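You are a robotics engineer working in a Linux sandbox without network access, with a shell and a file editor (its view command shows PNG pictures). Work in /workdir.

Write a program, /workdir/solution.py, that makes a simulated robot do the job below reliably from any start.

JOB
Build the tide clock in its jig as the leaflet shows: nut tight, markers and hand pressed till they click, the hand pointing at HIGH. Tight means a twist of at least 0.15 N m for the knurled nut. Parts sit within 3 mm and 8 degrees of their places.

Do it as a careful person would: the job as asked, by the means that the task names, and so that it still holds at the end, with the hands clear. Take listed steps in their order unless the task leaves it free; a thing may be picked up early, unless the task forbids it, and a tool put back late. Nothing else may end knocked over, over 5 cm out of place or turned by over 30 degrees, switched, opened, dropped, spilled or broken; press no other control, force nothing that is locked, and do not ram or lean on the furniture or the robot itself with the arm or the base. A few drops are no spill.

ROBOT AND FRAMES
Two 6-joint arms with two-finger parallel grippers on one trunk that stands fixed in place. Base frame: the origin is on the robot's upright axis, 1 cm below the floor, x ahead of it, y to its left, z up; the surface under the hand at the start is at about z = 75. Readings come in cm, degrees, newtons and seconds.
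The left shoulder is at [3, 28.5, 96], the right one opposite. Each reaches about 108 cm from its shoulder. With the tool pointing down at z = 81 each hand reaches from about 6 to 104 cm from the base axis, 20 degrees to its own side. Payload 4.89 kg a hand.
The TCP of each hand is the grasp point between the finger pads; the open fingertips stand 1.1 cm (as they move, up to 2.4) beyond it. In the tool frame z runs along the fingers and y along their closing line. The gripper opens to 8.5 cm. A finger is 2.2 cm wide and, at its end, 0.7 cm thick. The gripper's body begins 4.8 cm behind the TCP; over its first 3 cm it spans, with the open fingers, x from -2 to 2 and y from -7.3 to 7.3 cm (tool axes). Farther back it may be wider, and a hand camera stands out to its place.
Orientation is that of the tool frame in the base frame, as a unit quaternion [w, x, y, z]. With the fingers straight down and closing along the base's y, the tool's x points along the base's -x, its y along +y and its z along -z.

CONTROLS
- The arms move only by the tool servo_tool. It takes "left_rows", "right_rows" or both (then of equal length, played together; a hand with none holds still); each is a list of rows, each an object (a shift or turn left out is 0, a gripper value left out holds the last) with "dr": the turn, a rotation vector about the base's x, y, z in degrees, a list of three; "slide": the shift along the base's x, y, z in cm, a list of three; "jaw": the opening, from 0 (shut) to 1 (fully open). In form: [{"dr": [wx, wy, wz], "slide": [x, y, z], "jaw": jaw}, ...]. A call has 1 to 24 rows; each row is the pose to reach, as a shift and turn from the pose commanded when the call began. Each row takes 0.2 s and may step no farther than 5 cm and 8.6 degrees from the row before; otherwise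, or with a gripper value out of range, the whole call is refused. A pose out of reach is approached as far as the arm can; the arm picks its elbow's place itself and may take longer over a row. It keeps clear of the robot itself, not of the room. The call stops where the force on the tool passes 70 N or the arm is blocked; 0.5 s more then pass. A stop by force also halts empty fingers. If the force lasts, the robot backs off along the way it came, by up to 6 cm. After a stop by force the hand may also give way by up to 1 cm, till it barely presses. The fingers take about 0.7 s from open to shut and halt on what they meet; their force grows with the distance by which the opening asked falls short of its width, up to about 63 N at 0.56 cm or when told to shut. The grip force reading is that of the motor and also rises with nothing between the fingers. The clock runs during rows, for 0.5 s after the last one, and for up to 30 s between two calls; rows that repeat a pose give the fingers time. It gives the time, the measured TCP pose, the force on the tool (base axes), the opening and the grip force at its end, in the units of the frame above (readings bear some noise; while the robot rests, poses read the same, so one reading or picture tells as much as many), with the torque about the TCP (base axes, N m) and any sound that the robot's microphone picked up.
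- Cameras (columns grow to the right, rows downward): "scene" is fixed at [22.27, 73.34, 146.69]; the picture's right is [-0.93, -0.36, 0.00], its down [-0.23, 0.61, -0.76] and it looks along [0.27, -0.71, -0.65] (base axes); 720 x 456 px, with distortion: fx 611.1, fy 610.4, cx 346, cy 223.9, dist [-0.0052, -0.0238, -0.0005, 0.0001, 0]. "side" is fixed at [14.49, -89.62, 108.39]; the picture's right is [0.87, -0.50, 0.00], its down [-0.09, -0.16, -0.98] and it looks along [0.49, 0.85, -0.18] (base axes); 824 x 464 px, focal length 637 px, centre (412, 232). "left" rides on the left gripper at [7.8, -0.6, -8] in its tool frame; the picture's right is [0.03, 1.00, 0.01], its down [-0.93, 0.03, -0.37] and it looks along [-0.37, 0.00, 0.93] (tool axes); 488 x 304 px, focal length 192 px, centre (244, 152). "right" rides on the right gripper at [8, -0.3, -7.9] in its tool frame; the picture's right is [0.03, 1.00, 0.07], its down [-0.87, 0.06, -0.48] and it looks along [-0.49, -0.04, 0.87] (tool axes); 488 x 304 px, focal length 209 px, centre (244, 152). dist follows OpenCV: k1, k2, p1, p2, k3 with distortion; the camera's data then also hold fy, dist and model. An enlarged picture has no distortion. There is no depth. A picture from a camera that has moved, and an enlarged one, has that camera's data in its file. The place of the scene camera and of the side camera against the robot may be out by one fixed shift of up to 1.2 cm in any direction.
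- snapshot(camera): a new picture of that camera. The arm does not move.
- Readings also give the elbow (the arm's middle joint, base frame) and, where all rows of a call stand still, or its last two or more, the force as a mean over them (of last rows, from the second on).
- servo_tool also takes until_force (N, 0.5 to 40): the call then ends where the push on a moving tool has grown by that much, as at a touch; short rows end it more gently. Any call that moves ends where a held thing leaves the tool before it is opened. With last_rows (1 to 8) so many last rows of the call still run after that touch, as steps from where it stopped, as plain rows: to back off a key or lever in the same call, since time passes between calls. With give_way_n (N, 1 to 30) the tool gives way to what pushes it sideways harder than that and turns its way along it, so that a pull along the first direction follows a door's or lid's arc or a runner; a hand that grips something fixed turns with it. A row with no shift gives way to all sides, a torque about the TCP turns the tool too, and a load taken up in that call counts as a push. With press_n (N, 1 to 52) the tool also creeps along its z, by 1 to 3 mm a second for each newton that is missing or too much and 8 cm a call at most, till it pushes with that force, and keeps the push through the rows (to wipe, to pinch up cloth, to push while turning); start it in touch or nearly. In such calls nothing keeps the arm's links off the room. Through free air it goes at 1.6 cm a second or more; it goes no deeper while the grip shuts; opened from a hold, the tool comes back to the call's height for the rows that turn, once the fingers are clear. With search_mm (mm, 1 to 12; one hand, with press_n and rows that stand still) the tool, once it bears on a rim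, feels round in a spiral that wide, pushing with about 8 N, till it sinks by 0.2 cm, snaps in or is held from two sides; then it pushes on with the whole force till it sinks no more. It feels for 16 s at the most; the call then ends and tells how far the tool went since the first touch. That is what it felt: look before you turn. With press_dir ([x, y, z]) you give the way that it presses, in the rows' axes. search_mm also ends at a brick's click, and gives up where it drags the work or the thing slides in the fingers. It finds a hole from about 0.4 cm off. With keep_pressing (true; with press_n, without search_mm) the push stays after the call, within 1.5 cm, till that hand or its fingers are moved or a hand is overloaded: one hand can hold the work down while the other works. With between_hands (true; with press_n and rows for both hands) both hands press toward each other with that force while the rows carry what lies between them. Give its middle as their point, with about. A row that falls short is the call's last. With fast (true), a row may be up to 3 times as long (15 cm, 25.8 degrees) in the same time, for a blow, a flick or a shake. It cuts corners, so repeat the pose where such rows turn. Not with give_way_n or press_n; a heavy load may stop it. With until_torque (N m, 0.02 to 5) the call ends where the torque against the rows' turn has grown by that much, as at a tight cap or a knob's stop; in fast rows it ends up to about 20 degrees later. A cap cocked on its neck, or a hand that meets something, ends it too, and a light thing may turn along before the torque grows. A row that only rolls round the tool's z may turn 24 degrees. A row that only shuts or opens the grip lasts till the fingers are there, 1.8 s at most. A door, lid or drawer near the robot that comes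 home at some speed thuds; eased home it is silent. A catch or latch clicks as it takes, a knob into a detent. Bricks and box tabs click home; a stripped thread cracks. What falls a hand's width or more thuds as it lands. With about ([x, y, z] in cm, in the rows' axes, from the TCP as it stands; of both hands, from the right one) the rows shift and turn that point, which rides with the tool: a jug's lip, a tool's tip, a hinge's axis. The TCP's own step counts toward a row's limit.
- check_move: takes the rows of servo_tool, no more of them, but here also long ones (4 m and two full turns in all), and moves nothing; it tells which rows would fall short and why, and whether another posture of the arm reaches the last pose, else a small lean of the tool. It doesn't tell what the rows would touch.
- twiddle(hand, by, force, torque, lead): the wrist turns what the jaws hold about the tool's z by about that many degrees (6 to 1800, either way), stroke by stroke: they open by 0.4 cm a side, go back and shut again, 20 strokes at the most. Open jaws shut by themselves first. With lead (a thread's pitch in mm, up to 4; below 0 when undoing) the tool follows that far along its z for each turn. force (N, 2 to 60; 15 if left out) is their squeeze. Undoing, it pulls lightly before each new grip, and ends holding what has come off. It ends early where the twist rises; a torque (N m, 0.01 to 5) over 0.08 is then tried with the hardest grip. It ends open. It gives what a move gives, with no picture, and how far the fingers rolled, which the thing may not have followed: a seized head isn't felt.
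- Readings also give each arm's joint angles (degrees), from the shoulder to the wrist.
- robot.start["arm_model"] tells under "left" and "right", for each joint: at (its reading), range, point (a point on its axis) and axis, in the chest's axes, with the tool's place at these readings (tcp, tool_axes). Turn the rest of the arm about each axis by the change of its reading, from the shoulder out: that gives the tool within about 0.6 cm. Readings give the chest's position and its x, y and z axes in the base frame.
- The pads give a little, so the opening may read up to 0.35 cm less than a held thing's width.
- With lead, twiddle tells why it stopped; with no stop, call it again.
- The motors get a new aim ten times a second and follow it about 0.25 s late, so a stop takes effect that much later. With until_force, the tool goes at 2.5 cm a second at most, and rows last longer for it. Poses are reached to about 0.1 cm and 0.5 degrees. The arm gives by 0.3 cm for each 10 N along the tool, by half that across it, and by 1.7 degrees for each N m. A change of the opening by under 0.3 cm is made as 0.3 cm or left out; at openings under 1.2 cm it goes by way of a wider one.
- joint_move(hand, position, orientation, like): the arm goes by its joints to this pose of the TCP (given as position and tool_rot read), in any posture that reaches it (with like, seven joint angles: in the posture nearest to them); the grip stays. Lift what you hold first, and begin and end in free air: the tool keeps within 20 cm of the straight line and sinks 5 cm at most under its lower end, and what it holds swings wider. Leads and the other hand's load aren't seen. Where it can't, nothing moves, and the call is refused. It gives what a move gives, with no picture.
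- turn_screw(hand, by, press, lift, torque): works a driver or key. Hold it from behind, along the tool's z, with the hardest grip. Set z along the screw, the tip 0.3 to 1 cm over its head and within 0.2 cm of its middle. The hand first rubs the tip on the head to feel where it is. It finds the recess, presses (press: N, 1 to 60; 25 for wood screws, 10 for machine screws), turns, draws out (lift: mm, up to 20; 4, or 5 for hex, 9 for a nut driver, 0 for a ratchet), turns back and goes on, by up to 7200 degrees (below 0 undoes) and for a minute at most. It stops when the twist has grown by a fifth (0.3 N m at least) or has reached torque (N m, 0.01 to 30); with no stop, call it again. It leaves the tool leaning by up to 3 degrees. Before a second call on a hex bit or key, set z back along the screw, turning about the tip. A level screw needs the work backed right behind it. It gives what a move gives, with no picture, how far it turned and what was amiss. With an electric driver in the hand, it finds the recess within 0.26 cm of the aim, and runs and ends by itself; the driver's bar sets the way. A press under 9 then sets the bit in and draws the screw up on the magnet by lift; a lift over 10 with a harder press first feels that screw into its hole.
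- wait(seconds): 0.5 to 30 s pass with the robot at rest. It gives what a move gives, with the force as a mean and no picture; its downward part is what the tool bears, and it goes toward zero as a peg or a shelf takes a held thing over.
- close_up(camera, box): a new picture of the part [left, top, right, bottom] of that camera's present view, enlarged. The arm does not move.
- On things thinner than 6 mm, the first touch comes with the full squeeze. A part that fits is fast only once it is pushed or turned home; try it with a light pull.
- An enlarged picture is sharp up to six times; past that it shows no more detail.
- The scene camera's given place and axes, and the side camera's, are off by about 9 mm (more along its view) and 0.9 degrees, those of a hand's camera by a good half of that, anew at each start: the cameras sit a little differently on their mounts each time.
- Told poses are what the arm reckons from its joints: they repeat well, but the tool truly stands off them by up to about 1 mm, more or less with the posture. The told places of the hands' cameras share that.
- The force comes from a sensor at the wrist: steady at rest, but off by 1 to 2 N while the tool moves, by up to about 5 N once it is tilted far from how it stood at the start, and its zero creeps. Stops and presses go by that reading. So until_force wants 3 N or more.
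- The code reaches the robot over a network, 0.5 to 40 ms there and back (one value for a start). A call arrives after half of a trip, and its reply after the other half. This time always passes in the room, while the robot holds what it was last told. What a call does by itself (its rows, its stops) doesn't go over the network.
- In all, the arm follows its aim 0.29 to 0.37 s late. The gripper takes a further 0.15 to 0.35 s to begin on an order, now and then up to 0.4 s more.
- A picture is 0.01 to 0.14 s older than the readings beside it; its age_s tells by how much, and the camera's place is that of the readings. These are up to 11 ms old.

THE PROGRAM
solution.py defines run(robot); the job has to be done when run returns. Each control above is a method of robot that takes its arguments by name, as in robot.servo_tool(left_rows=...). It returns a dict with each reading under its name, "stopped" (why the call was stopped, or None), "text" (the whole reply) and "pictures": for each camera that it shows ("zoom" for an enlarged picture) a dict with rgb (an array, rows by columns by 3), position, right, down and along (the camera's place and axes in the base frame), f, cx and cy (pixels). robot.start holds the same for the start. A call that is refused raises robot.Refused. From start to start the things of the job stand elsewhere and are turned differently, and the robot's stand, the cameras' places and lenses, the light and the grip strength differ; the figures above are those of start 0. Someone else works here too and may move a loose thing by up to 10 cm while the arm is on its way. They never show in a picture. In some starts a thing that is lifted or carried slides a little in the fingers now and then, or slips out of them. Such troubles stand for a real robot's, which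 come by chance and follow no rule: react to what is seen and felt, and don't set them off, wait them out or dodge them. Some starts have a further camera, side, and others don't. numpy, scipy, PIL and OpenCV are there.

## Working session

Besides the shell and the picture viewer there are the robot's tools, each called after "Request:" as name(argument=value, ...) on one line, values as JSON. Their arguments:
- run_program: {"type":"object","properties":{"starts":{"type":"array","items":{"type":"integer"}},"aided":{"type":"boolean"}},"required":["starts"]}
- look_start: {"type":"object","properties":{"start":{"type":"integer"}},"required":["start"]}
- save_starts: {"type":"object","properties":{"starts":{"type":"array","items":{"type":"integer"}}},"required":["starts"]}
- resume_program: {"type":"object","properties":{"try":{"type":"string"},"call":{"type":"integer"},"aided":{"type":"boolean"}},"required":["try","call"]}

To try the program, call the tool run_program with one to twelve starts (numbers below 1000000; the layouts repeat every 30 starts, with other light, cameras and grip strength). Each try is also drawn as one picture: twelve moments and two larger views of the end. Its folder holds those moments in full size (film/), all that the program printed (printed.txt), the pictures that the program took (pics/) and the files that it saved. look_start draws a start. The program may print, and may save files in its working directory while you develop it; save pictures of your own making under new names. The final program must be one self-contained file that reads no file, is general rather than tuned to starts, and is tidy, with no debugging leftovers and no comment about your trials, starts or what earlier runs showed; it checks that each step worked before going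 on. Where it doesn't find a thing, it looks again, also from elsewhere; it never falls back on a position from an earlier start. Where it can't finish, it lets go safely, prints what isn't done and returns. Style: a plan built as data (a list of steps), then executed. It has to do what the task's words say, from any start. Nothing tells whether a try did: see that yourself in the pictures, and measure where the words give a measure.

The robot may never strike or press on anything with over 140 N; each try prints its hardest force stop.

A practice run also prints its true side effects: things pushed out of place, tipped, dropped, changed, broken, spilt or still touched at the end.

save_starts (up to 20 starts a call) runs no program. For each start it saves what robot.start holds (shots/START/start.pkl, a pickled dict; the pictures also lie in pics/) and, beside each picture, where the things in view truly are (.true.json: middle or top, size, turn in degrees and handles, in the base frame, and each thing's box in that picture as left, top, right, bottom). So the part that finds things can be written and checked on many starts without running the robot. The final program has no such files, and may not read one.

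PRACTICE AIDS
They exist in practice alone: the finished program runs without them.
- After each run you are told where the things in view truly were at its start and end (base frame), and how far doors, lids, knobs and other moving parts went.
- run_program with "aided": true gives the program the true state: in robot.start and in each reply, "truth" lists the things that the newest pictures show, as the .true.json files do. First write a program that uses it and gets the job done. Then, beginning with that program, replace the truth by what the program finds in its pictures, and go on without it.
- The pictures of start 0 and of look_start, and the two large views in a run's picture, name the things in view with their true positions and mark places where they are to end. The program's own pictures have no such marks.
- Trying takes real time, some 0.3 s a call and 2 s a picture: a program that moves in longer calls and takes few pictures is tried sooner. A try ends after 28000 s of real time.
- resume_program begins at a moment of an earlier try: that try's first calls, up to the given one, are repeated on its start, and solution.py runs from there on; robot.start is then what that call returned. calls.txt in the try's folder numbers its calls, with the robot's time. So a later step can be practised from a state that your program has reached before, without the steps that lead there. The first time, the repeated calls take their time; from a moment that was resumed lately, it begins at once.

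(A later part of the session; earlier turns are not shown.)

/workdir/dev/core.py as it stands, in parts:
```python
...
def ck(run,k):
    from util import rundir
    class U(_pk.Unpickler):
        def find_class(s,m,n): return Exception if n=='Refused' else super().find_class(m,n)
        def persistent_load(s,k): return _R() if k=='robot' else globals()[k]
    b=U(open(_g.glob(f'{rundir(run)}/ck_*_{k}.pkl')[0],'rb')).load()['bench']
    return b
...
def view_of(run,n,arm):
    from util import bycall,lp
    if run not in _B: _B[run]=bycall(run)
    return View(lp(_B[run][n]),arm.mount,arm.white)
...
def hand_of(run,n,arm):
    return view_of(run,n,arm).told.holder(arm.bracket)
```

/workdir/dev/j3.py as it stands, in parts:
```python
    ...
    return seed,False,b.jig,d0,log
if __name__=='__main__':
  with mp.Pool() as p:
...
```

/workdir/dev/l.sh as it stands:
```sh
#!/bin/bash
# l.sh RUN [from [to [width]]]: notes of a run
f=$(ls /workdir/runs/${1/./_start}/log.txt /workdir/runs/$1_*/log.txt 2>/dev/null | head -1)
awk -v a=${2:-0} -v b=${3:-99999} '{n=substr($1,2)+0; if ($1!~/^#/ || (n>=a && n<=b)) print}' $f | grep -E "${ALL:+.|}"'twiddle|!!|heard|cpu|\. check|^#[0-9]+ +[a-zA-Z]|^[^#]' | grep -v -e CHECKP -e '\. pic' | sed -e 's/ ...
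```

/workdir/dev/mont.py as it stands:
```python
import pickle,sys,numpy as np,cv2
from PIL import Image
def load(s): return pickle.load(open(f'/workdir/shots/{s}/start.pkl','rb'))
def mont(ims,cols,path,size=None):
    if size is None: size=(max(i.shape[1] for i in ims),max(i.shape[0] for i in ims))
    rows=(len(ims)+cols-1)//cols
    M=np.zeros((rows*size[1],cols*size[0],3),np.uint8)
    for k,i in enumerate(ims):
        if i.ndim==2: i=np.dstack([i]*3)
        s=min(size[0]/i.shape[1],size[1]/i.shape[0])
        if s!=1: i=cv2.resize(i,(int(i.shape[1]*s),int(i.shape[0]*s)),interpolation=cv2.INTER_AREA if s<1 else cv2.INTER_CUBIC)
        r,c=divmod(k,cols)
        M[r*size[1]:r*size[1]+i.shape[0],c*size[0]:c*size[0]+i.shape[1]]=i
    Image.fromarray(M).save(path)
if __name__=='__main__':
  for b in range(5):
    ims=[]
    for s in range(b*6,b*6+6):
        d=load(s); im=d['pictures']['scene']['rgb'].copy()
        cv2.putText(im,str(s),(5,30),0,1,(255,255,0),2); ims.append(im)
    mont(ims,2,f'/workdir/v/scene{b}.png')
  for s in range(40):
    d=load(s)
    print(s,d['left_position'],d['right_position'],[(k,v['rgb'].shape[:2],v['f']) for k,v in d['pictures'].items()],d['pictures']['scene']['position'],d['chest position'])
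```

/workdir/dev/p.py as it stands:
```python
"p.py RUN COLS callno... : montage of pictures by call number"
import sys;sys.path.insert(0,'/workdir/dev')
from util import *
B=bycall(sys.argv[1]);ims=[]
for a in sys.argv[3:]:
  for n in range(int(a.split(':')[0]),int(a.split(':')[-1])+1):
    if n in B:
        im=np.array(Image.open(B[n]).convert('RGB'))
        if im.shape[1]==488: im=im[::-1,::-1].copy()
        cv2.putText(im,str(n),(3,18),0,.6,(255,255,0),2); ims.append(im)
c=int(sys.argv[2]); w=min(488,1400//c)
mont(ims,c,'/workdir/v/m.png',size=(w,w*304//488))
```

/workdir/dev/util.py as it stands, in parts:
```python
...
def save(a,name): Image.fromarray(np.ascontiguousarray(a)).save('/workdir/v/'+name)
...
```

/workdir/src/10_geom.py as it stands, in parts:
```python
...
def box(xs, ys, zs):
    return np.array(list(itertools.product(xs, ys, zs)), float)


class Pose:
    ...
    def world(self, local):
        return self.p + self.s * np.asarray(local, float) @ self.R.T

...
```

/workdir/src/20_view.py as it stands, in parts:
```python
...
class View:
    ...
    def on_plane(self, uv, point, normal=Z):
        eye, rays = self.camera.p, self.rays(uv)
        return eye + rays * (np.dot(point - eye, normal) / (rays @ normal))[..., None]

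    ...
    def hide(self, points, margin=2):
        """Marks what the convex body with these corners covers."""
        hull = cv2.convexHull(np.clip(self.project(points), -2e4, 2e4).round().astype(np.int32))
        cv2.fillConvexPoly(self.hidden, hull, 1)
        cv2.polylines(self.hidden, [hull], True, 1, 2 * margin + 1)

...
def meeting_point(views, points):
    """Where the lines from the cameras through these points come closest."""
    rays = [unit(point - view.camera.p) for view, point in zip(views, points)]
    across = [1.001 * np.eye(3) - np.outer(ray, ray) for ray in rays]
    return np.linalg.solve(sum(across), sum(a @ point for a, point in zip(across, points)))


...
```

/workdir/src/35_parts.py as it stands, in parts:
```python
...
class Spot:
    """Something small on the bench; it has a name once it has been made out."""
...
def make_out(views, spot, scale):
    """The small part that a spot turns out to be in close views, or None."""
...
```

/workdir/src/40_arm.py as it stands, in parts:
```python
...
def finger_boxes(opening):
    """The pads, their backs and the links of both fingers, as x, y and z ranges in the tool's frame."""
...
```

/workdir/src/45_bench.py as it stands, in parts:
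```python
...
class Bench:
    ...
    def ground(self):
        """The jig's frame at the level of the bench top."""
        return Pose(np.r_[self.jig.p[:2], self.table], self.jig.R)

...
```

View /workdir/v/m.png

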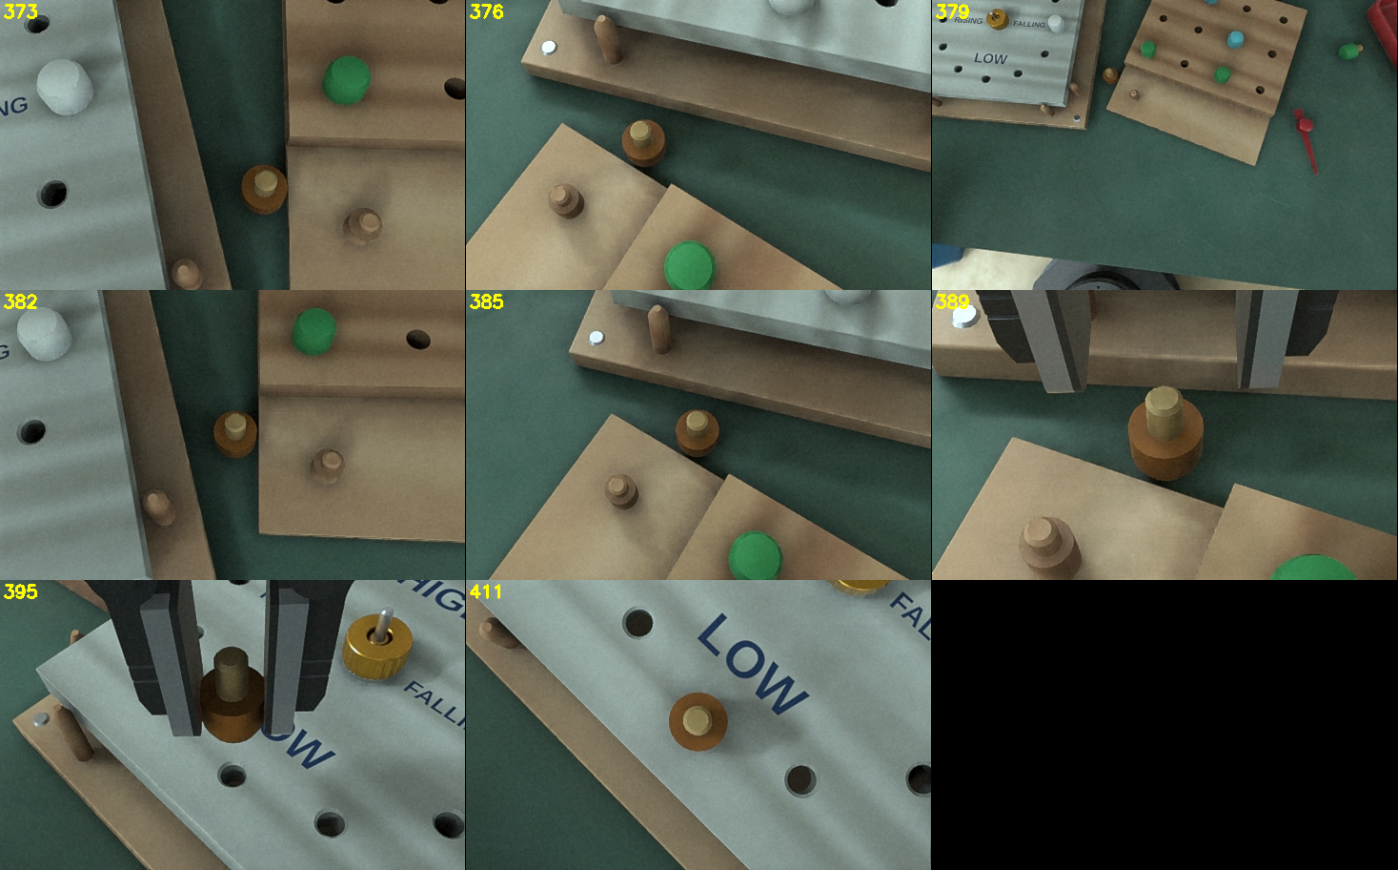

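```bash
cd /workdir/dev && cat > k8.py <<'EOF'
import glob,re,sys,numpy as np
np.set_printoptions(precision=2,suppress=True,linewidth=200)
lo=int(sys.argv[1]) if len(sys.argv)>1 else 19
F=[f for f in sorted(glob.glob('/workdir/runs/*/log.txt')) if int(f.split('/')[-2][:3])>=lo]
num=lambda s:[float(x) for x in re.findall(r'-?\d+\.\d*',s)]
S={}
def add(k,v,f): S.setdefault(k,[]).append((v,f.split('/')[-2].replace('_start','.')))
for f in F:
    L=[l for l in open(f) if not re.match(r'#\d+ +\.',l)]
    last=None;step=''
    for i,l in enumerate(L):
        n=num(l)
        if ' STEP ' in l:
            if 'lay the dial' in step and last: add('dial xy',np.hypot(*last[:2]),f);add('dial z',last[2],f);add('dial yaw',last[3],f);add('dial tilt',last[4],f)
            if ('washer' in step or 'nut' in step):
                p=[x for x in L[max(0,i-3):i] if ' stands ' in x]
                if p: m=num(p[-1]);add(step.split()[4]+' share',m[3],f);add(step.split()[4]+' off',np.hypot(*m[:2]),f)
            step=l
        elif 'dial off' in l: last=n
        elif 'movement sits' in l: add('mov xy',np.hypot(*n[:2]),f);add('mov z',n[2],f);add('mov tilt',n[-2],f);add('mov share',n[-1],f)
        elif re.match(r'#\d+ (jig\?|jig|rack|leaflet|movement|dial) <',l):
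            k=l.split()[1]; add(k+' find',n[-2] if k=='rack' else n[-1],f)
        elif 'dial measured' in l: add('dial measured',n[-1],f)
        elif 'dial in view' in l: add('dial in view',n[-1],f); add('dial in view off',np.linalg.norm(n[:3]),f)
        elif 'leaflet reads' in l: add('reads',n[0],f)
        elif re.match(r'#\d+ hand <',l): add('hand share',n[-1],f)
        elif ' proud ' in l: add('proud',n[0],f)
        elif ' pressed ' in l: add('pressed',n[0],f)
        elif ' gripped ' in l and 'SETBACK' not in l: add('grip',n[0]-n[1],f)
        elif ' calibrated ' in l: add('unrest',n[11],f)
        elif ' regauge ' in l: add('regauge share',n[-1],f)
for k,v in S.items():
    v.sort(); a=np.array([x for x,_ in v])
    print(f'{k:16s} n{len(a):4d} med {np.median(a):.2f} low',' '.join(f'{x:.2f}({r})' for x,r in v[:4]),' high',' '.join(f'{x:.2f}({r})' for x,r in v[-3:]))
EOF
python k8.py 22; ./l.sh 033.67 | sed -n '/STEP press the green marker in at 7/,/STEP/p' | head -70
```

```text
dial find        n  48 med 0.86 low -0.10(022.43) -0.09(022.43) -0.09(022.43) -0.09(022.43)  high 1.00(025.55) 1.03(025.51) 1.03(025.58)
jig? find        n  42 med 0.94 low 0.83(033.45) 0.84(022.45) 0.85(025.58) 0.88(025.44)  high 0.97(022.48) 0.97(022.50) 0.98(025.53)
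unrest           n  79 med 0.02 low 0.01(025.56) 0.01(025.53) 0.01(025.57) 0.01(029.62)  high 0.04(025.44) 0.04(033.45) 0.07(022.48)
jig find         n  42 med 0.95 low 0.80(033.45) 0.81(022.45) 0.84(029.64) 0.84(033.64)  high 0.97(030.67) 0.97(033.67) 0.97(033.61)
leaflet find     n  42 med 0.99 low 0.47(022.44) 0.48(022.44) 0.49(022.44) 0.90(025.56)  high 1.00(030.67) 1.00(033.45) 1.00(033.67)
reads            n  42 med 1.00 low 0.38(022.44) 0.38(022.44) 0.39(022.44) 1.00(022.41)  high 1.00(033.67) 1.00(033.69) 1.00(033.70)
movement find    n  76 med 0.80 low 0.12(030.70) 0.13(030.70) 0.13(030.70) 0.14(030.70)  high 0.93(025.53) 0.94(022.45) 0.94(022.47)
grip             n 707 med -0.02 low -1.11(030.67) -0.80(030.64) -0.72(030.64) -0.56(033.64)  high 0.75(029.67) 0.75(029.67) 0.76(022.50)
regauge share    n 536 med 0.92 low 0.30(029.67) 0.35(029.67) 0.53(033.69) 0.56(025.58)  high 1.00(033.64) 1.00(033.67) 1.00(033.70)
mov xy           n  44 med 0.06 low 0.01(022.47) 0.02(022.42) 0.02(029.68) 0.02(025.58)  high 0.13(033.70) 0.13(033.61) 0.18(033.61)
mov z            n  44 med -0.14 low -0.39(033.61) -0.38(033.61) -0.38(033.61) -0.35(033.61)  high -0.01(030.64) 0.00(029.69) 0.09(033.69)
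mov tilt         n  44 med 1.00 low 0.30(025.55) 0.40(025.44) 0.40(033.61) 0.60(022.42)  high 1.70(029.63) 1.70(029.67) 2.00(025.56)
mov share        n  44 med 0.84 low 0.63(029.69) 0.70(033.61) 0.75(025.59) 0.78(022.50)  high 0.92(029.67) 0.93(025.51) 0.94(025.53)
dial measured    n 130 med 0.98 low 0.59(029.62) 0.65(022.49) 0.71(025.43) 0.73(022.41)  high 1.00(025.56) 1.00(029.68) 1.00(033.67)
dial in view     n  82 med 0.97 low 0.89(029.69) 0.91(022.41) 0.91(025.56) 0.91(022.45)  high 1.00(025.44) 1.00(025.54) 1.00(025.54)
dial in view off n  82 med 0.07 low 0.01(025.43) 0.01(029.70) 0.02(022.47) 0.02(025.58)  high 0.23(022.48) 0.24(028.57) 0.30(025.44)
dial xy          n  37 med 0.06 low 0.01(025.52) 0.01(025.58) 0.01(029.63) 0.02(025.43)  high 0.10(022.42) 0.10(022.41) 0.11(030.64)
dial z           n  37 med 0.02 low -0.06(029.70) -0.05(025.53) -0.05(033.70) -0.04(029.60)  high 0.09(030.64) 0.10(033.69) 0.12(025.59)
dial yaw         n  37 med 0.00 low -0.30(025.52) -0.20(022.42) -0.20(029.64) -0.20(029.67)  high 0.20(025.54) 0.40(029.86) 0.50(025.56)
dial tilt        n  37 med 0.00 low 0.00(022.41) 0.00(022.42) 0.00(022.45) 0.00(022.46)  high 0.00(033.67) 0.00(033.69) 0.00(033.70)
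rack find        n  37 med 1.00 low 0.95(025.53) 0.96(022.49) 0.98(022.50) 0.98(033.67)  high 1.00(033.45) 1.00(033.69) 1.00(033.70)
washer share     n  34 med 0.85 low 0.68(029.68) 0.79(022.41) 0.80(022.50) 0.80(029.63)  high 0.89(022.46) 0.91(029.70) 0.94(033.45)
washer off       n  34 med 0.08 low 0.01(029.64) 0.02(029.60) 0.03(022.41) 0.04(029.86)  high 0.11(022.46) 0.13(028.57) 0.13(029.62)
nut share        n  34 med 0.85 low 0.64(022.49) 0.65(029.63) 0.67(029.69) 0.71(029.62)  high 0.88(025.58) 0.89(022.48) 0.91(022.42)
nut off          n  34 med 0.14 low 0.02(022.42) 0.04(029.62) 0.04(033.64) 0.07(025.58)  high 0.20(025.56) 0.21(022.45) 0.23(022.49)
proud            n 362 med 0.07 low -0.23(025.43) -0.16(025.43) -0.16(025.43) -0.15(025.43)  high 0.31(033.67) 0.35(033.67) 0.98(029.67)
pressed          n 362 med -0.05 low -0.40(029.67) -0.26(025.43) -0.21(025.43) -0.19(025.43)  high 0.29(033.67) 0.32(033.67) 0.35(033.67)
hand share       n  81 med 0.93 low 0.63(022.41) 0.81(022.49) 0.90(025.43) 0.90(022.50)  high 0.99(029.63) 1.00(022.42) 1.00(029.60)
#629 STEP press the green marker in at 7 o'clock
#632 take green marker <[ 55.52 -12.2 75.16] yaw0.0 tilt0.0> right <[ 55.52 -12.2 77.81] yaw-135.0 tilt180.0> 8.517 2.911 True
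#633 stands green marker [-0.04 0.02 0. ] 0.779
#635 gripped 1.760 1.811
#639 DROPPED green marker 0.956 <[51.74 13.57 84.85] yaw-129.7 tilt179.7>
#639 SETBACK press the green marker in at 7 o'clock Setback('dropped') fit_marker set_in bring _hover2
#644 stands marker [0.08 0.12 0. ] 0.537
#647 proud 0.314
#659 pressed 0.324
#660 SETBACK press the green marker in at 7 o'clock Setback('the green marker did not click') fit_marker press_home
#665 stands marker [0.12 0.14 0. ] 0.507
#668 proud 0.303
#680 pressed 0.293
#681 SETBACK press the green marker in at 7 o'clock Setback('the green marker did not click') fit_marker press_home
#686 stands marker [0.11 0.16 0. ] 0.507
#689 proud 0.351
#701 pressed 0.353
#702 SETBACK press the green marker in at 7 o'clock Setback('the green marker did not click') fit_marker press_home
#707 stands marker [0.13 0.14 0. ] 0.463
#713 made out marker <[51.35 13.93 78.67] axis-18 tilt111.0> 0.879 [-0.88 -0.51]
#716 take green marker <[51.35 13.93 78.67] axis-18 tilt111.0> right <[53.36 13.26 79.98] axis162 tilt128.0> 21.445 2.911 True
#717 stands green marker [-0.05 0.01 0. ] 0.720
#719 gripped 1.800 1.811
#722 bring green marker <[50.24 14.94 79.14] axis-42 tilt121.1>
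#723 regauge green marker [0.01 0.04 0.02] 0.958 0.773
#723 seat [0.02 0. 0.02] 0.114
#726 felt [0. 0. 0.] [0. 0. 0.] 0.728 0.630 [0.7 0.1 2.1]
#729 felt [0.22 0. 0. ] [0.22 0. 0. ] 0.708 0.630 [-0.9 0.9 1.5]
#732 felt [0.11 0.19 0. ] [0.11 0.19 0. ] 0.728 0.630 [-0.3 -0.5 2.6]
#735 felt [-0.11 0.19 0. ] [-0.11 0.19 0. ] 0.859 0.630 [ 2.8 -0.4 4.3]
#740 felt [-0.22 0. 0. ] [-0.27 -0.11 0. ] 1.045 0.630 [ 0.7 -0.7 9.7]
#744 felt [-0.11 -0.19 0. ] [-0.15 -0.23 0. ] 1.086 0.630 [ 0.1 -0.2 9.6]
#748 felt [ 0.11 -0.19 0. ] [ 0.08 -0.24 0. ] 1.046 0.630 [ 0.3 -0.3 9.1]
#752 felt [0.45 0. 0. ] [ 0.42 -0.04 0. ] 1.066 0.630 [ 0.1 -0.2 8.7]
#757 felt [0.36 0.26 0. ] [0.3 0.17 0. ] 1.071 0.630 [ 0.1 -0.6 8.5]
#761 felt [0.14 0.43 0. ] [0.11 0.37 0. ] 1.071 0.630 [ 0.1 -0.9 8.5]
#766 felt [-0.14 0.43 0. ] [-0.2 0.34 0. ] 1.069 0.630 [ 0.4 -0.1 8.7]
#770 felt [-0.36 0.26 0. ] [-0.4 0.21 0. ] 1.052 0.630 [ 0.2 -0.6 9.4]
#774 felt [-0.45 0. 0. ] [-0.51 -0.02 0. ] 1.051 0.630 [ 0.4 -0.3 9.6]
#778 felt [-0.36 -0.26 0. ] [-0.4 -0.32 0. ] 1.075 0.630 [ 0.2 -0.7 9.8]
#782 felt [-0.14 -0.43 0. ] [-0.17 -0.48 0. ] 1.086 0.630 [ 0.6 -0.5 9.4]
#786 felt [ 0.14 -0.43 0. ] [ 0.11 -0.48 0. ] 1.075 0.630 [ 0.2 -0.4 9.8]
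#790 felt [ 0.36 -0.26 0. ] [ 0.34 -0.31 0. ] 1.086 0.630 [ 0.7 -0.1 8.9]
#793 bring green marker <[50.2 14.91 79.18] axis-42 tilt121.1>
#794 regauge green marker [-0.03 -0.02 -0.02] 0.950 0.818
#794 seat [ 0.02 -0.02 0.03] 0.176
#797 felt [0. 0. 0.] [0. 0. 0.] 0.727 0.629 [ 0.3 -0.1 2.1]
#800 felt [0.22 0. 0. ] [0.22 0. 0. ] 0.727 0.629 [-0.7 0.6 2.1]
#803 felt [0.11 0.19 0. ] [0.11 0.19 0. ] 0.707 0.629 [ 0.2 -0.3 2.6]
#806 felt [-0.11 0.19 0. ] [-0.11 0.19 0. ] 0.876 0.629 [ 1.5 -1.1 4. ]
#810 felt [-0.22 0. 0. ] [-0.25 -0.05 0. ] 1.040 0.629 [ 0.2 -0.5 9.2]
#814 felt [-0.11 -0.19 0. ] [-0.14 -0.24 0. ] 1.065 0.629 [ 0.3 -0.5 9.7]
#818 felt [ 0.11 -0.19 0. ] [ 0.07 -0.24 0. ] 1.045 0.629 [0.3 0.1 9. ]
#822 felt [0.45 0. 0. ] [ 0.43 -0.04 0. ] 1.045 0.629 [ 0.3 -0.2 8.9]
#826 felt [0.36 0.26 0. ] [0.33 0.22 0. ] 1.050 0.629 [ 0.2 -0.4 8.9]
#830 felt [0.14 0.43 0. ] [0.11 0.39 0. ] 1.070 0.629 [0.2 0.1 9.1]
#834 felt [-0.14 0.43 0. ] [-0.17 0.38 0. ] 1.050 0.629 [-0.1 -0.5 9. ]
#838 felt [-0.36 0.26 0. ] [-0.4 0.21 0. ] 1.048 0.629 [ 0. -0.6 9.4]
#842 felt [-0.45 0. 0. ] [-0.49 -0.06 0. ] 1.040 0.629 [ 0. -1. 9.9]
#846 felt [-0.36 -0.26 0. ] [-0.39 -0.32 0. ] 1.040 0.629 [ 0.1 -0.5 9.6]
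#852 felt [-0.14 -0.43 0. ] [-0.22 -0.52 0. ] 1.025 0.629 [ 0.8 -0.2 9.5]
#856 felt [ 0.14 -0.43 0. ] [ 0.11 -0.47 0. ] 1.045 0.629 [ 0.5 -0.2 10.3]
#860 felt [ 0.36 -0.26 0. ] [ 0.34 -0.3 0. ] 1.035 0.629 [0.5 0.1 9.5]
#861 SETBACK press the green marker in at 7 o'clock Setback('the green marker did not go into its place') fit_marker set_in bring
#864 lay down green marker <[ 47.45 -32.47 74.48] axis-0 tilt84.9>
#874 made out marker <[ 47.62 -31.8 74.32] axis-1 tilt90.0> 0.931 [-0.88 -0.5 ]
#877 SLIDE green marker 0.400
#877 take green marker <[ 47.62 -31.8 74.72] axis-1 tilt90.0> right <[ 49.67 -31.82 76.35] axis179 tilt135.0> 9.758 2.911 True
#880 gripped 1.760 1.811
#883 bring green marker <[50.52 14.6 79.71] axis-40 tilt134.9>
```

```bash
cd /workdir/dev && ./l.sh 033.45 | sed -n '/STEP press the hand/,$p' | head -42 | cut -c1-190;  ./l.sh 033.70 | sed -n '/STEP press the hand/,$p' | head -24 | cut -c1-190; ./l.sh 033.64 | sed -n '/STEP press the hand/,$p' | head -34 | cut -c1-190
```

```text
#961 STEP press the hand on, pointing at HIGH
#968 made out hand <[ 41.06 -37.08 73.9 ] yaw98.8 tilt0.0> 0.885 [1.08 0.03]
#971 SLIDE hand 0.438
#971 take hand <[ 41.06 -37.08 74.34] yaw98.8 tilt0.0> right <[ 41.06 -37.08 77.14] yaw-171.2 tilt180.0> 21.919 2.568 True
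#974 gripped 1.440 1.468
#978 DROPPED hand 0.629 <[ 44.44 -17.65 84.96] yaw133.9 tilt179.7>
#978 SETBACK press the hand on, pointing at HIGH Setback('dropped') fit_hand set_in bring _hover2
#983 stands hand [-0.01 -0.07 0. ] 0.124
#989 made out nut <[ 44.73 -17.3 73.81] axis83 tilt90.0> 0.510 [1. 0.01]
#998 made out hand <[ 44.08 -16.09 74.94] axis-93 tilt90.0> 0.395 [0.92 0. ]
#1004 made out nut <[ 47.63 -17.34 74.92] axis87 tilt95.1> 0.503 [ 0.77 -0.06]
#1010 made out hand <[ 45.25 -16.85 74.99] yaw-0.3 tilt180.0> 0.841 [1.04 0.02]
#1012 take hand <[ 45.25 -16.85 74.99] yaw-0.3 tilt180.0> right <[ 45.24 -18.48 75.89] axis90 tilt128.0> 13.947 2.568 True
#1013 stands hand [0. 0.02 0. ] 0.100
#1013 SETBACK press the hand on, pointing at HIGH Setback('the hand is no longer where it was') fit_hand set_in bring fetch take take
#1021 made out hand <[ 45.43 -16.66 74.96] yaw-8.9 tilt180.0> 0.244 [ 1.25 -0.08]
#1024 stands marker [0. 0. 0.] 0.000
#1030 made out marker <[ 48.1 -17.23 75.18] axis1 tilt90.0> 0.447 [0.88 0.02]
#1036 made out nut <[ 51.57 -16.95 74.67] axis-94 tilt79.3> 0.442 [ 0.82 -0.07]
#1042 made out marker <[ 48.55 -17.25 74.74] axis-2 tilt109.0> 0.476 [0.97 0. ]
#1051 made out nut <[ 51.71 -17.85 74.78] axis86 tilt107.8> 0.488 [ 0.86 -0.06]
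#1054 stands marker [ 0.04 -0. 0. ] 0.000
#1054 stands marker [ 0.01 -0. 0. ] 0.409
#1054 stands marker [0. 0. 0.] 0.000
#1054 stands marker [0. 0. 0.] 0.000
#1054 stands marker [0. 0. 0.] 0.000
#1054 stands marker [0. 0. 0.] 0.000
#1060 made out hand <[ 49.12 -17.22 74.98] yaw-1.0 tilt180.0> 0.869 [1. 0.03]
#1063 take hand <[ 49.12 -17.22 74.98] yaw-1.0 tilt180.0> right <[ 49.1 -18.44 76.2 ] axis89 tilt150.0> 14.888 2.568 True
#1064 stands hand [ 0.15 -0.03 0. ] 1.000
#1065 SETBACK press the hand on, pointing at HIGH Setback('the fingers met something beside the hand') fit_hand set_in bring fetch take take
#1073 made out hand <[ 49.16 -17.23 75. ] yaw-2.8 tilt180.0> 0.859 [1.01 0.03]
#1075 take hand <[ 49.16 -17.23 75. ] yaw-2.8 tilt180.0> right <[ 49.41 -18.42 76.2 ] axis102 tilt150.0> 45.374 2.568 True
#1076 stands hand [ 0.12 -0.02 0. ] 0.976
#1077 SETBACK press the hand on, pointing at HIGH Setback('the fingers met something beside the hand') fit_hand set_in bring fetch take take
#1085 made out hand <[ 49.26 -17.22 74.99] yaw-2.1 tilt180.0> 0.901 [1. 0.04]
#1087 take hand <[ 49.26 -17.22 74.99] yaw-2.1 tilt180.0> right <[ 49.28 -16.43 76.23] axis-92 tilt165.0> 22.860 2.068 True
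#1088 stands hand [ 0.05 -0. 0. ] 0.952
#1089 SETBACK press the hand on, pointing at HIGH Setback('the fingers met something beside the hand') fit_hand set_in bring fetch take take
#1097 made out hand <[ 49.21 -17.21 74.97] yaw-2.0 tilt180.0> 0.851 [1.03 0.03]
#1099 take hand <[ 49.21 -17.21 74.97] yaw-2.0 tilt180.0> right <[ 49.18 -18.01 76.23] axis88 tilt165.0> 41.043 2.568 True
#1100 SETBACK press the hand on, pointing at HIGH Setback('the fingers met something beside the hand') fit_hand set_in bring fetch take take
#831 STEP press the hand on, pointing at HIGH
#837 made out hand <[ 40.47 -22.75 74.01] yaw93.3 tilt0.0> 0.916 [ 0.99 -0.07]
#840 take hand <[ 40.47 -22.75 74.01] yaw93.3 tilt0.0> right <[ 40.47 -22.75 76.78] yaw-86.7 tilt180.0> 24.613 2.532 True
#841 stands hand [0.02 0.02 0. ] 0.914
#843 gripped 1.400 1.432
#847 DROPPED hand 0.857 <[57.45 3. 85.16] yaw-166.1 tilt179.7>
#847 SETBACK press the hand on, pointing at HIGH Setback('dropped') fit_hand set_in bring _hover2
#852 stands hand [-0.04 0.03 0. ] 0.078
#858 made out marker <[57.16 2.44 78.67] axis-119 tilt90.0> 0.434 [ 1.25 -0.08]
#861 stands washer [-0.03 -0.09 0. ] 0.429
#861 stands marker [0. 0. 0.] 0.000
#867 made out hand <[57.23 6.41 78.14] yaw-16.4 tilt0.0> 0.459 [ 0.89 -0.06]
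#873 made out hand <[57.36 7.04 78.8 ] axis-110 tilt90.0> 0.486 [ 0.95 -0.08]
#879 made out marker <[ 40.31 -20.61 74.38] yaw0.0 tilt0.0> 0.000 [ 0.5 -0.15]
#888 made out marker <[56.75 6.77 79.12] axis-20 tilt112.5> 0.500 [ 0.91 -0.06]
#891 stands marker [0. 0. 0.] 0.000
#891 stands marker [0. 0. 0.] 0.000
#891 stands marker [0. 0. 0.] 0.000
#891 stands marker [0. 0. 0.] 0.000
#891 stands marker [0. 0. 0.] 0.000
#891 stands marker [0. 0. 0.] 0.000
#891 stands marker [0. 0. 0.] 0.000
#891 stands marker [0. 0. 0.] 0.000
#900 stands marker [0.07 0.08 0. ] 0.211
#752 STEP press the hand on, pointing at HIGH
#759 made out hand <[ 55.9 -32.98 74.45] yaw163.9 tilt0.0> 0.786 [1.28 0.06]
#762 SLIDE hand 0.500
#762 take hand <[ 55.9 -32.98 74.95] yaw163.9 tilt0.0> right <[ 55.9 -32.98 77.69] yaw118.9 tilt180.0> 21.891 2.469 True
#765 gripped 1.330 1.369
#769 DROPPED hand 0.110 <[ 56.34 -30.5 81.22] yaw134.6 tilt179.8>
#769 SETBACK press the hand on, pointing at HIGH Setback('dropped') fit_hand set_in bring _hover2
#774 stands hand [-0.01 -0.04 0. ] 0.084
#780 made out hand <[ 56.94 -29.39 75.36] axis101 tilt90.0> 0.669 [1.26 0.01]
#783 SLIDE hand 0.507
#783 take hand <[ 56.94 -29.39 75.87] axis101 tilt90.0> right <[ 56.57 -27.47 77.68] axis-79 tilt150.0> 29.250 2.469 True
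#785 gripped 0.930 1.369
#785 SETBACK press the hand on, pointing at HIGH Setback('the hand was not gripped') fit_hand set_in bring fetch take take
#793 made out hand <[ 56.52 -29.48 75.1 ] axis80 tilt57.0> 0.588 [1.22 0.05]
#802 made out hand <[ 56.6 -29.25 74.73] axis84 tilt32.8> 0.619 [1.15 0.02]
#805 SLIDE hand 0.428
#805 take hand <[ 56.6 -29.25 75.15] axis84 tilt32.8> right <[ 56.8 -27.34 77.4 ] axis-96 tilt135.0> 22.411 2.469 True
#808 gripped 0.810 1.369
#808 SETBACK press the hand on, pointing at HIGH Setback('the hand was not gripped') fit_hand set_in bring fetch take take
#816 made out hand <[ 57.07 -29.26 75.33] axis148 tilt90.0> 0.106 [ 1.25 -0.08]
#825 made out hand <[ 54.56 -32.31 74.2 ] yaw93.0 tilt0.0> 0.922 [1.2 0.06]
#828 take hand <[ 54.56 -32.31 74.2 ] yaw93.0 tilt0.0> right <[ 54.56 -32.31 76.94] yaw-162.0 tilt180.0> 21.601 2.469 True
#829 stands hand [-0.03 0.01 0. ] 0.920
#831 gripped 1.370 1.369
#834 bring hand <[60.67 -0.44 82.41] yaw109.0 tilt179.8>
#835 regauge hand [-0.06 0.03 -0.05] 0.969 0.907
#835 seat [ 0. -0.02 0. ] 0.101
#840 felt [0. 0. 0.] [0. 0. 0.] -0.225 -0.250 [-0.3 0.3 2.2]
#846 hand <[ 0.02 -0.01 0. ] yaw-0.1 tilt0.0> 0.914
#851 hand <[-0.03 0.18 0. ] yaw-0.0 tilt0.0> 0.920
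#853 . t1304.2 R[60.67 -0.44 81.96] F[-2.5 -0.4 9.6] T[-0.27 0.12 -0.02] w1.37 g71.7 {'heard': 'snap'}
#856 STEP check the finished clock
#859 hand <[-0.02 -0.02 0. ] yaw-0.1 tilt0.0> 0.926
#859 DONE
```

```bash
cd /workdir/dev && python p.py 033.45 4 986 989 995 998 1010 1013 1057 1060 1064 1076 && cp ../v/m.png ../v/m1.png && python p.py 033.70 4 855 858 861 864 867 870 873 888 && cp ../v/m.png ../v/m2.png && python p.py 033.64 4 777 780 790 793 799 802 813 816 && python -c "
from PIL import Image
import numpy as np
Image.fromarray(np.vstack([np.array(Image.open('/workdir/v/'+n)) for n in ('m1.png','m2.png','m.png')])).save('/workdir/v/m3.png')"
```

```text
(no output)
```

View /workdir/v/m3.png

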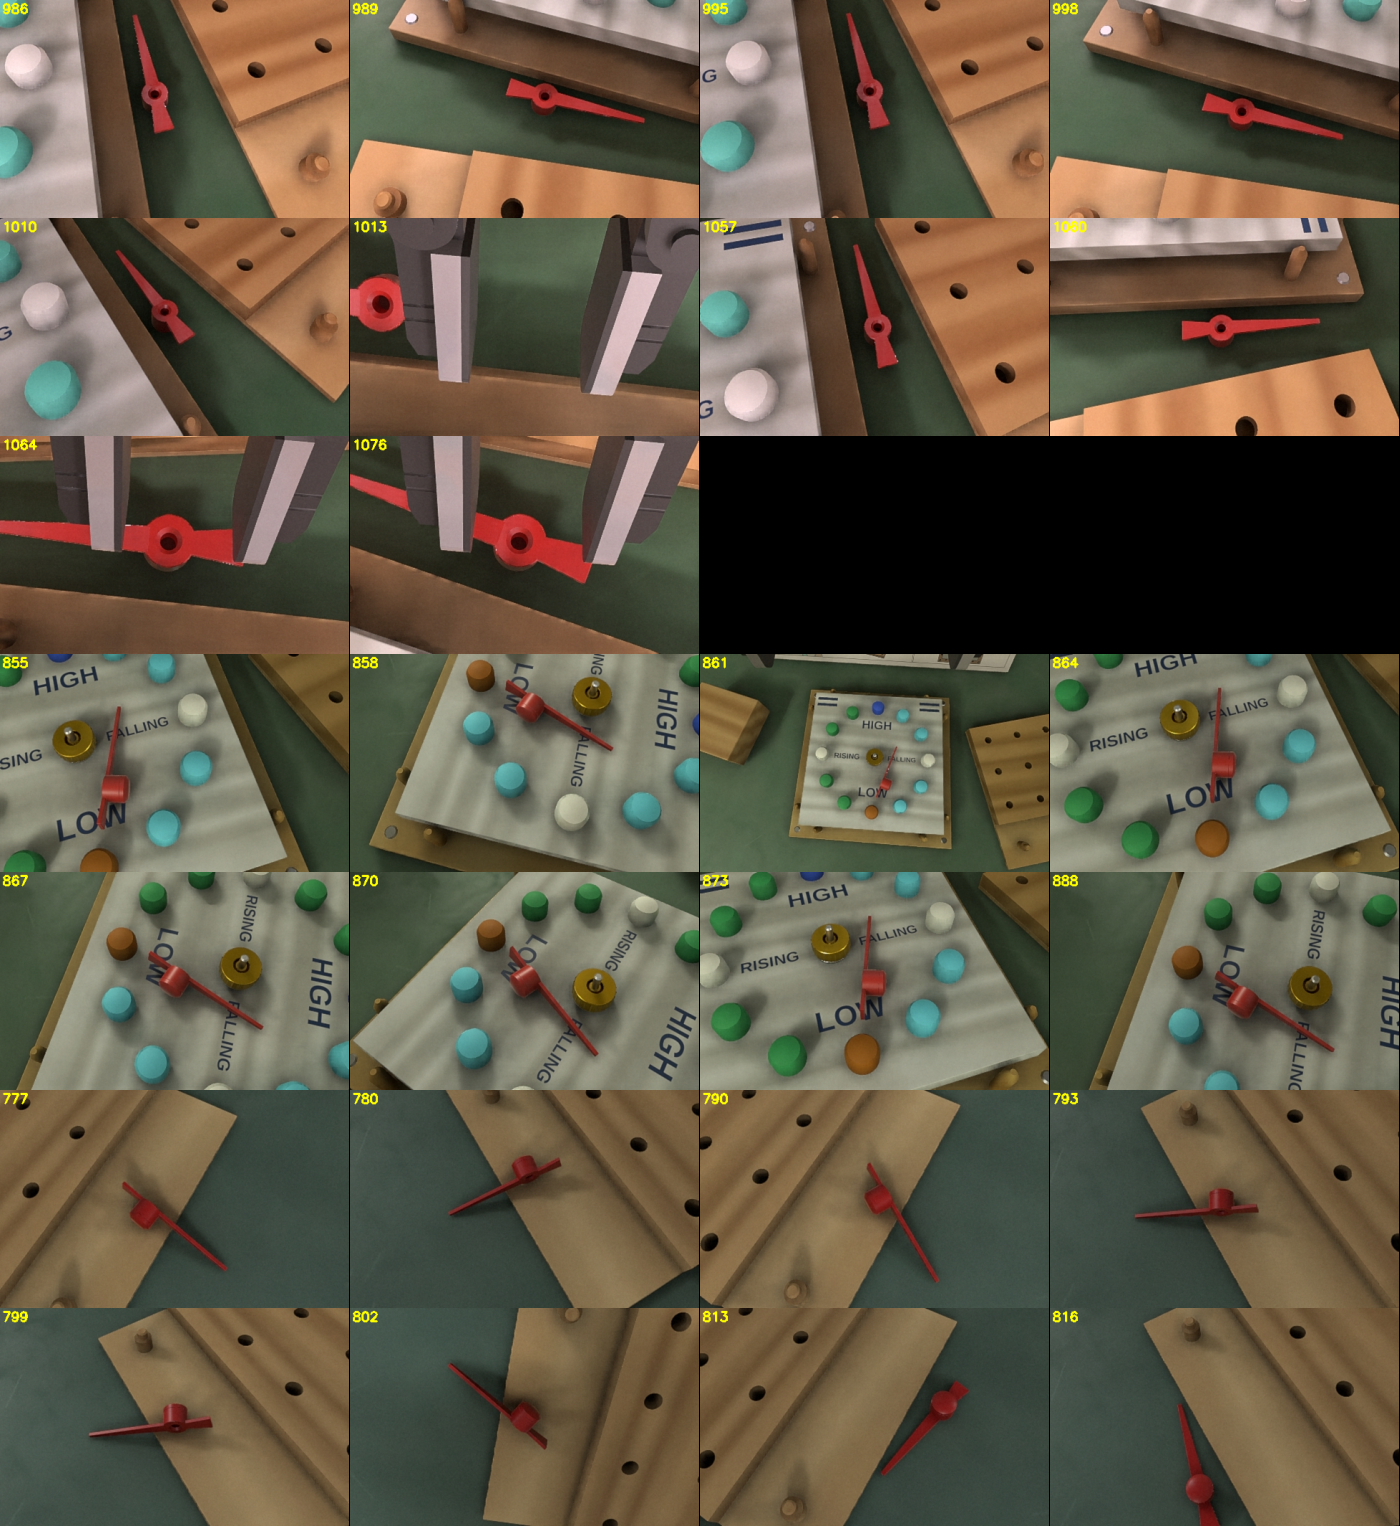

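```bash
cd /workdir/dev && cat core.py util.py | head -120; grep -l make_out *.py; cat k7.py | head -40
```

```text
import glob as _g
for _f in sorted(_g.glob('/workdir/src/*.py')): exec(compile(open(_f).read(),_f,'exec'))
np.set_printoptions(precision=3,suppress=True,linewidth=170)
def top(views,F,xr,yr,res,grid=1,gain=1.3):
    xs=np.arange(xr[1],xr[0],-res);ys=np.arange(yr[1],yr[0],-res)
    M=np.zeros((len(xs),len(ys),3),np.float32)
    for v in views:
        im,ok=v.flat(F,xs,ys);M[ok]=im[ok]
    M=np.clip(M*gain,0,255).astype(np.uint8)
    if grid:
      for x in np.arange(np.ceil(xr[0]/grid)*grid,xr[1],grid):
        r=int(round((xr[1]-x)/res))
        cv2.putText(M,f'{x:g}',(0,r+4),0,.35,(255,0,255),1)
        for y in np.arange(np.ceil(yr[0]/grid)*grid,yr[1],grid):
            c=int(round((yr[1]-y)/res));M[max(r-1,0):r+1,max(c-1,0):c+1]=(255,0,255)
            cv2.putText(M,f'{y:g}',(c-6,10),0,.35,(255,0,255),1)
    return M
Pose.__repr__=lambda s:f"<{s.p.round(2)} yaw{s.yaw:.1f} tilt{s.tilt:.1f} s{s.s:.4f}>"
def note(*a): print(*[f'{x:.3f}' if isinstance(x,(float,np.floating)) else x for x in a])
import pickle as _pk
class _R:
    def check_move(s,**k): return {'text':'every row is in reach'}
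def ck(run,k):
    from util import rundir
    class U(_pk.Unpickler):
        def find_class(s,m,n): return Exception if n=='Refused' else super().find_class(m,n)
        def persistent_load(s,k): return _R() if k=='robot' else globals()[k]
    b=U(open(_g.glob(f'{rundir(run)}/ck_*_{k}.pkl')[0],'rb')).load()['bench']
    return b
_B={}
def view_of(run,n,arm):
    from util import bycall,lp
    if run not in _B: _B[run]=bycall(run)
    return View(lp(_B[run][n]),arm.mount,arm.white)
def _rep(s):
    if 20<s.tilt<160: return f"<{s.p.round(2)} axis{heading(s.axis):.1f} tilt{s.tilt:.1f}>"
    return f"<{s.p.round(2)} yaw{s.yaw:.1f} tilt{s.tilt:.1f}>"
Pose.__repr__=_rep
def fake(b,**poses):
    st=b.rig.state=b.rig.state or {}
    for a in b.rig.arms:
        if a.side in poses: a.aim=poses[a.side]
        x,y,z,w=Rotation.from_matrix(a.aim.R).as_quat()
        st.update({a.side+'_tool_rot':[w,x,y,z],a.side+'_position':a.aim.p,a.side+'_width':8.5,a.side+'_force':[0,0,0]})
def hand_of(run,n,arm):
    return view_of(run,n,arm).told.holder(arm.bracket)
import json,glob,numpy as np,cv2,os,sys
from PIL import Image
sys.path.insert(0,'/workdir/dev'); sys.path.insert(0,'/workdir')
from mont import mont,load
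def lp(path):
    path=path.replace('.png','').replace('.json','')
    d=json.load(open(path+'.json'))
    for k in('position','right','down','along'): d[k]=np.array(d[k])
    d['rgb']=np.array(Image.open(path+'.png').convert('RGB')); d['name']=os.path.basename(path)
    return d
def pics(run,pat='*'):
    return [lp(p) for p in sorted(glob.glob(f'/workdir/runs/{run}/pics/{pat}.png'),key=lambda s:int(os.path.basename(s).split('_')[0]))]
def stitch(ps):
    f=ps[0]['f']
    x0=min(-p['cx']*f/p['f'] for p in ps);y0=min(-p['cy']*f/p['f'] for p in ps)
    x1=max((p['rgb'].shape[1]-p['cx'])*f/p['f'] for p in ps);y1=max((p['rgb'].shape[0]-p['cy'])*f/p['f'] for p in ps)
    M=np.zeros((int(y1-y0)+1,int(x1-x0)+1,3),np.uint8)
    for p in ps:
        s=f/p['f']
        A=np.array([[s,0,-p['cx']*s-x0],[0,s,-p['cy']*s-y0]])
        cv2.warpAffine(p['rgb'],A,M.shape[1::-1],dst=M,borderMode=cv2.BORDER_TRANSPARENT)
    return M
def save(a,name): Image.fromarray(np.ascontiguousarray(a)).save('/workdir/v/'+name)
def draw(v,items,up=1,crop=None,gain=1.):
    "items: list of (pose, edges)"
    im=np.clip(v.rgb*gain,0,255).astype(np.uint8)
    im=cv2.resize(im,None,fx=up,fy=up,interpolation=cv2.INTER_CUBIC)
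    for pose,edges in items:
        for loc,n in edges:
            if len(loc)==0: continue
            for u in (v.project(pose.world(loc))+.5)*up-.5:
                i,j=int(round(u[1])),int(round(u[0]))
                if 0<=i<im.shape[0] and 0<=j<im.shape[1]: im[i,j]=(255,0,255)
    if crop is not None:
        c=(v.project(np.array(crop[0]))*up).astype(int);h=int(crop[1]*v.pixels_per_cm(np.array(crop[0]))*up/2)
        im=cv2.getRectSubPix(im,(2*h,2*h),(float(c[0]),float(c[1])))
    return np.ascontiguousarray(im[::-1,::-1])
def rundir(r): return sorted(glob.glob(f'/workdir/runs/{r}')+glob.glob(f'/workdir/runs/{r}_*')+glob.glob('/workdir/runs/'+r.replace('.','_start')))[0]
def bycall(r):
    run=rundir(r)
    fs=[f for f in sorted(glob.glob(f'{run}/pics/*.png'),key=lambda s:int(os.path.basename(s).split('_')[0])) if '/000_' not in f]
    ns=[int(l.split()[0][1:]) for l in open(run+'/log.txt') if '  . pic' in l]
    fs=fs[len(fs)-len(ns):]
    return dict(zip(ns,fs))
e40.py
g11.py
h1.py
h4.py
i5.py
i6.py
i7.py
i9.py
exec(open('/workdir/dev/core.py').read())
from util import *
def note(*a): pass
run='030.69'
b=ck(run,3);arm=b.right;b.dial=arm.dial;W=np.array([53.6,-.7,77.3])
B=bycall(run);ims=[]
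for n in [n for n in B if 212<n<470]:
    v=view_of(run,n,arm);hand=hand_of(run,n,arm)
    for part in finger_boxes(8.5): v.hide(hand.world(box(*part)),int(0.03*v.f/12)+1)
    uv=v.project(W)
    if not v.shows(uv): continue
    mid=v.on_plane(v.size/2,b.ground.world([0,0,1.]) if v.pixels_per_cm(W)<20 else W)
    near=[s for s in spots_in(v,mid,30) if norm(v.on_plane(v.project(s.p),W)-W)<.7]
    print(n,round(v.pixels_per_cm(W)),[(round(float(s.strength),2),round(float(s.doubt('washer')),2)) for s in near])
    h=int(3*v.pixels_per_cm(W));im=cv2.resize(cv2.getRectSubPix(v.rgb.astype(np.uint8),(2*h,2*h),tuple(map(float,uv))),(200,200));cv2.putText(im,str(n),(3,18),0,.6,(255,0,0),2);ims.append(im)
mont(ims[:14],7,'/workdir/v/m1.png',size=(200,200))
ims=[]
for run in('030.69','029.62','029.64','029.87'):
    b=ck(run,0);B=bycall(run);vs=[view_of(run,n,b.left) for n in B if 3<n<52]
    vs=[v for v in vs if v.pixels_per_cm(v.on_plane(v.size/2,b.ground.p))<10.5]
    if run=='030.69':
        b3=ck(run,3);vs+=[v for v in (view_of(run,n,b3.right) for n in B if 212<n<300) if v.pixels_per_cm(v.on_plane(v.size/2,b.ground.p))<10.5]
    ims.append(top(vs,b.ground,(-35,40),(-5,60),0.19,10))
save(np.vstack([np.hstack(ims)[:,:1372],np.array(Image.open('/workdir/v/m1.png').convert('RGB'))[:,:1372]]),'m.png')
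```

```bash
cd /workdir/dev && nproc && cat > mo.py <<'EOF'
"mo.py TAG [minrun]: rerun make_out on all logged examinations"
exec(open('/workdir/dev/core.py').read())
from util import *
import re,pickle,multiprocessing as mp
cv2.setNumThreads(1)
LAST=[None]
def note(*a):
    if a[0]=='made out': LAST[0]=a
def cases(lo):
    for f in sorted(glob.glob('/workdir/runs/*/log.txt')):
        d=f.split('/')[-2]
        if int(d[:3])<lo or not glob.glob(f'/workdir/runs/{d}/ck_*_3.pkl'): continue
        pics=[]
        for l in open(f):
            if '  . pic' in l: pics.append((int(l.split()[0][1:]),l.split()[-1]))
            if ' made out ' in l:
                n=[float(x) for x in re.findall(r'-?\d+\.\d*',l)]
                yield d.replace('_start','.'),pics[-2][0],pics[-1][0],pics[-1][1],n[-2:],l.split()[3],n[-3]
CK={}
def setup(c):
    run,a,b_,side,shade,kind,share=c
    if run not in CK: CK[run]=ck(run,3)
    b=CK[run];arm=getattr(b,side);vs=[]
    for n in (a,b_):
        v=view_of(run,n,arm);hand=hand_of(run,n,arm)
        for part in finger_boxes(8.5): v.hide(hand.world(box(*part)),int(0.03*v.f/12)+1)
        vs.append(v)
    p=meeting_point(vs,[v.on_plane(v.size/2,b.ground.p+Z) for v in vs])
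    return b,vs,Spot(p,np.array(shade),1.0)
def one(c):
    b,vs,spot=setup(c);LAST[0]=None
    import time;t=time.process_time()
    part=make_out(vs,spot,b.scale)
    a=LAST[0]
    return c,(a and (a[1],a[2].p,a[2].R,a[3],a[4],part and part.name,time.process_time()-t))
if __name__=='__main__':
    C=list(cases(int(sys.argv[2]) if len(sys.argv)>2 else 22));print(len(C))
    with mp.Pool(os.cpu_count()) as P: R=P.map(one,C,chunksize=4)
    pickle.dump(R,open(f'mo_{sys.argv[1]}.pkl','wb'))
EOF
time OMP_NUM_THREADS=1 OPENBLAS_NUM_THREADS=1 python mo.py old 22
```

```text
2
775
real	5m57.062s
user	11m39.565s
sys	0m3.913s
```

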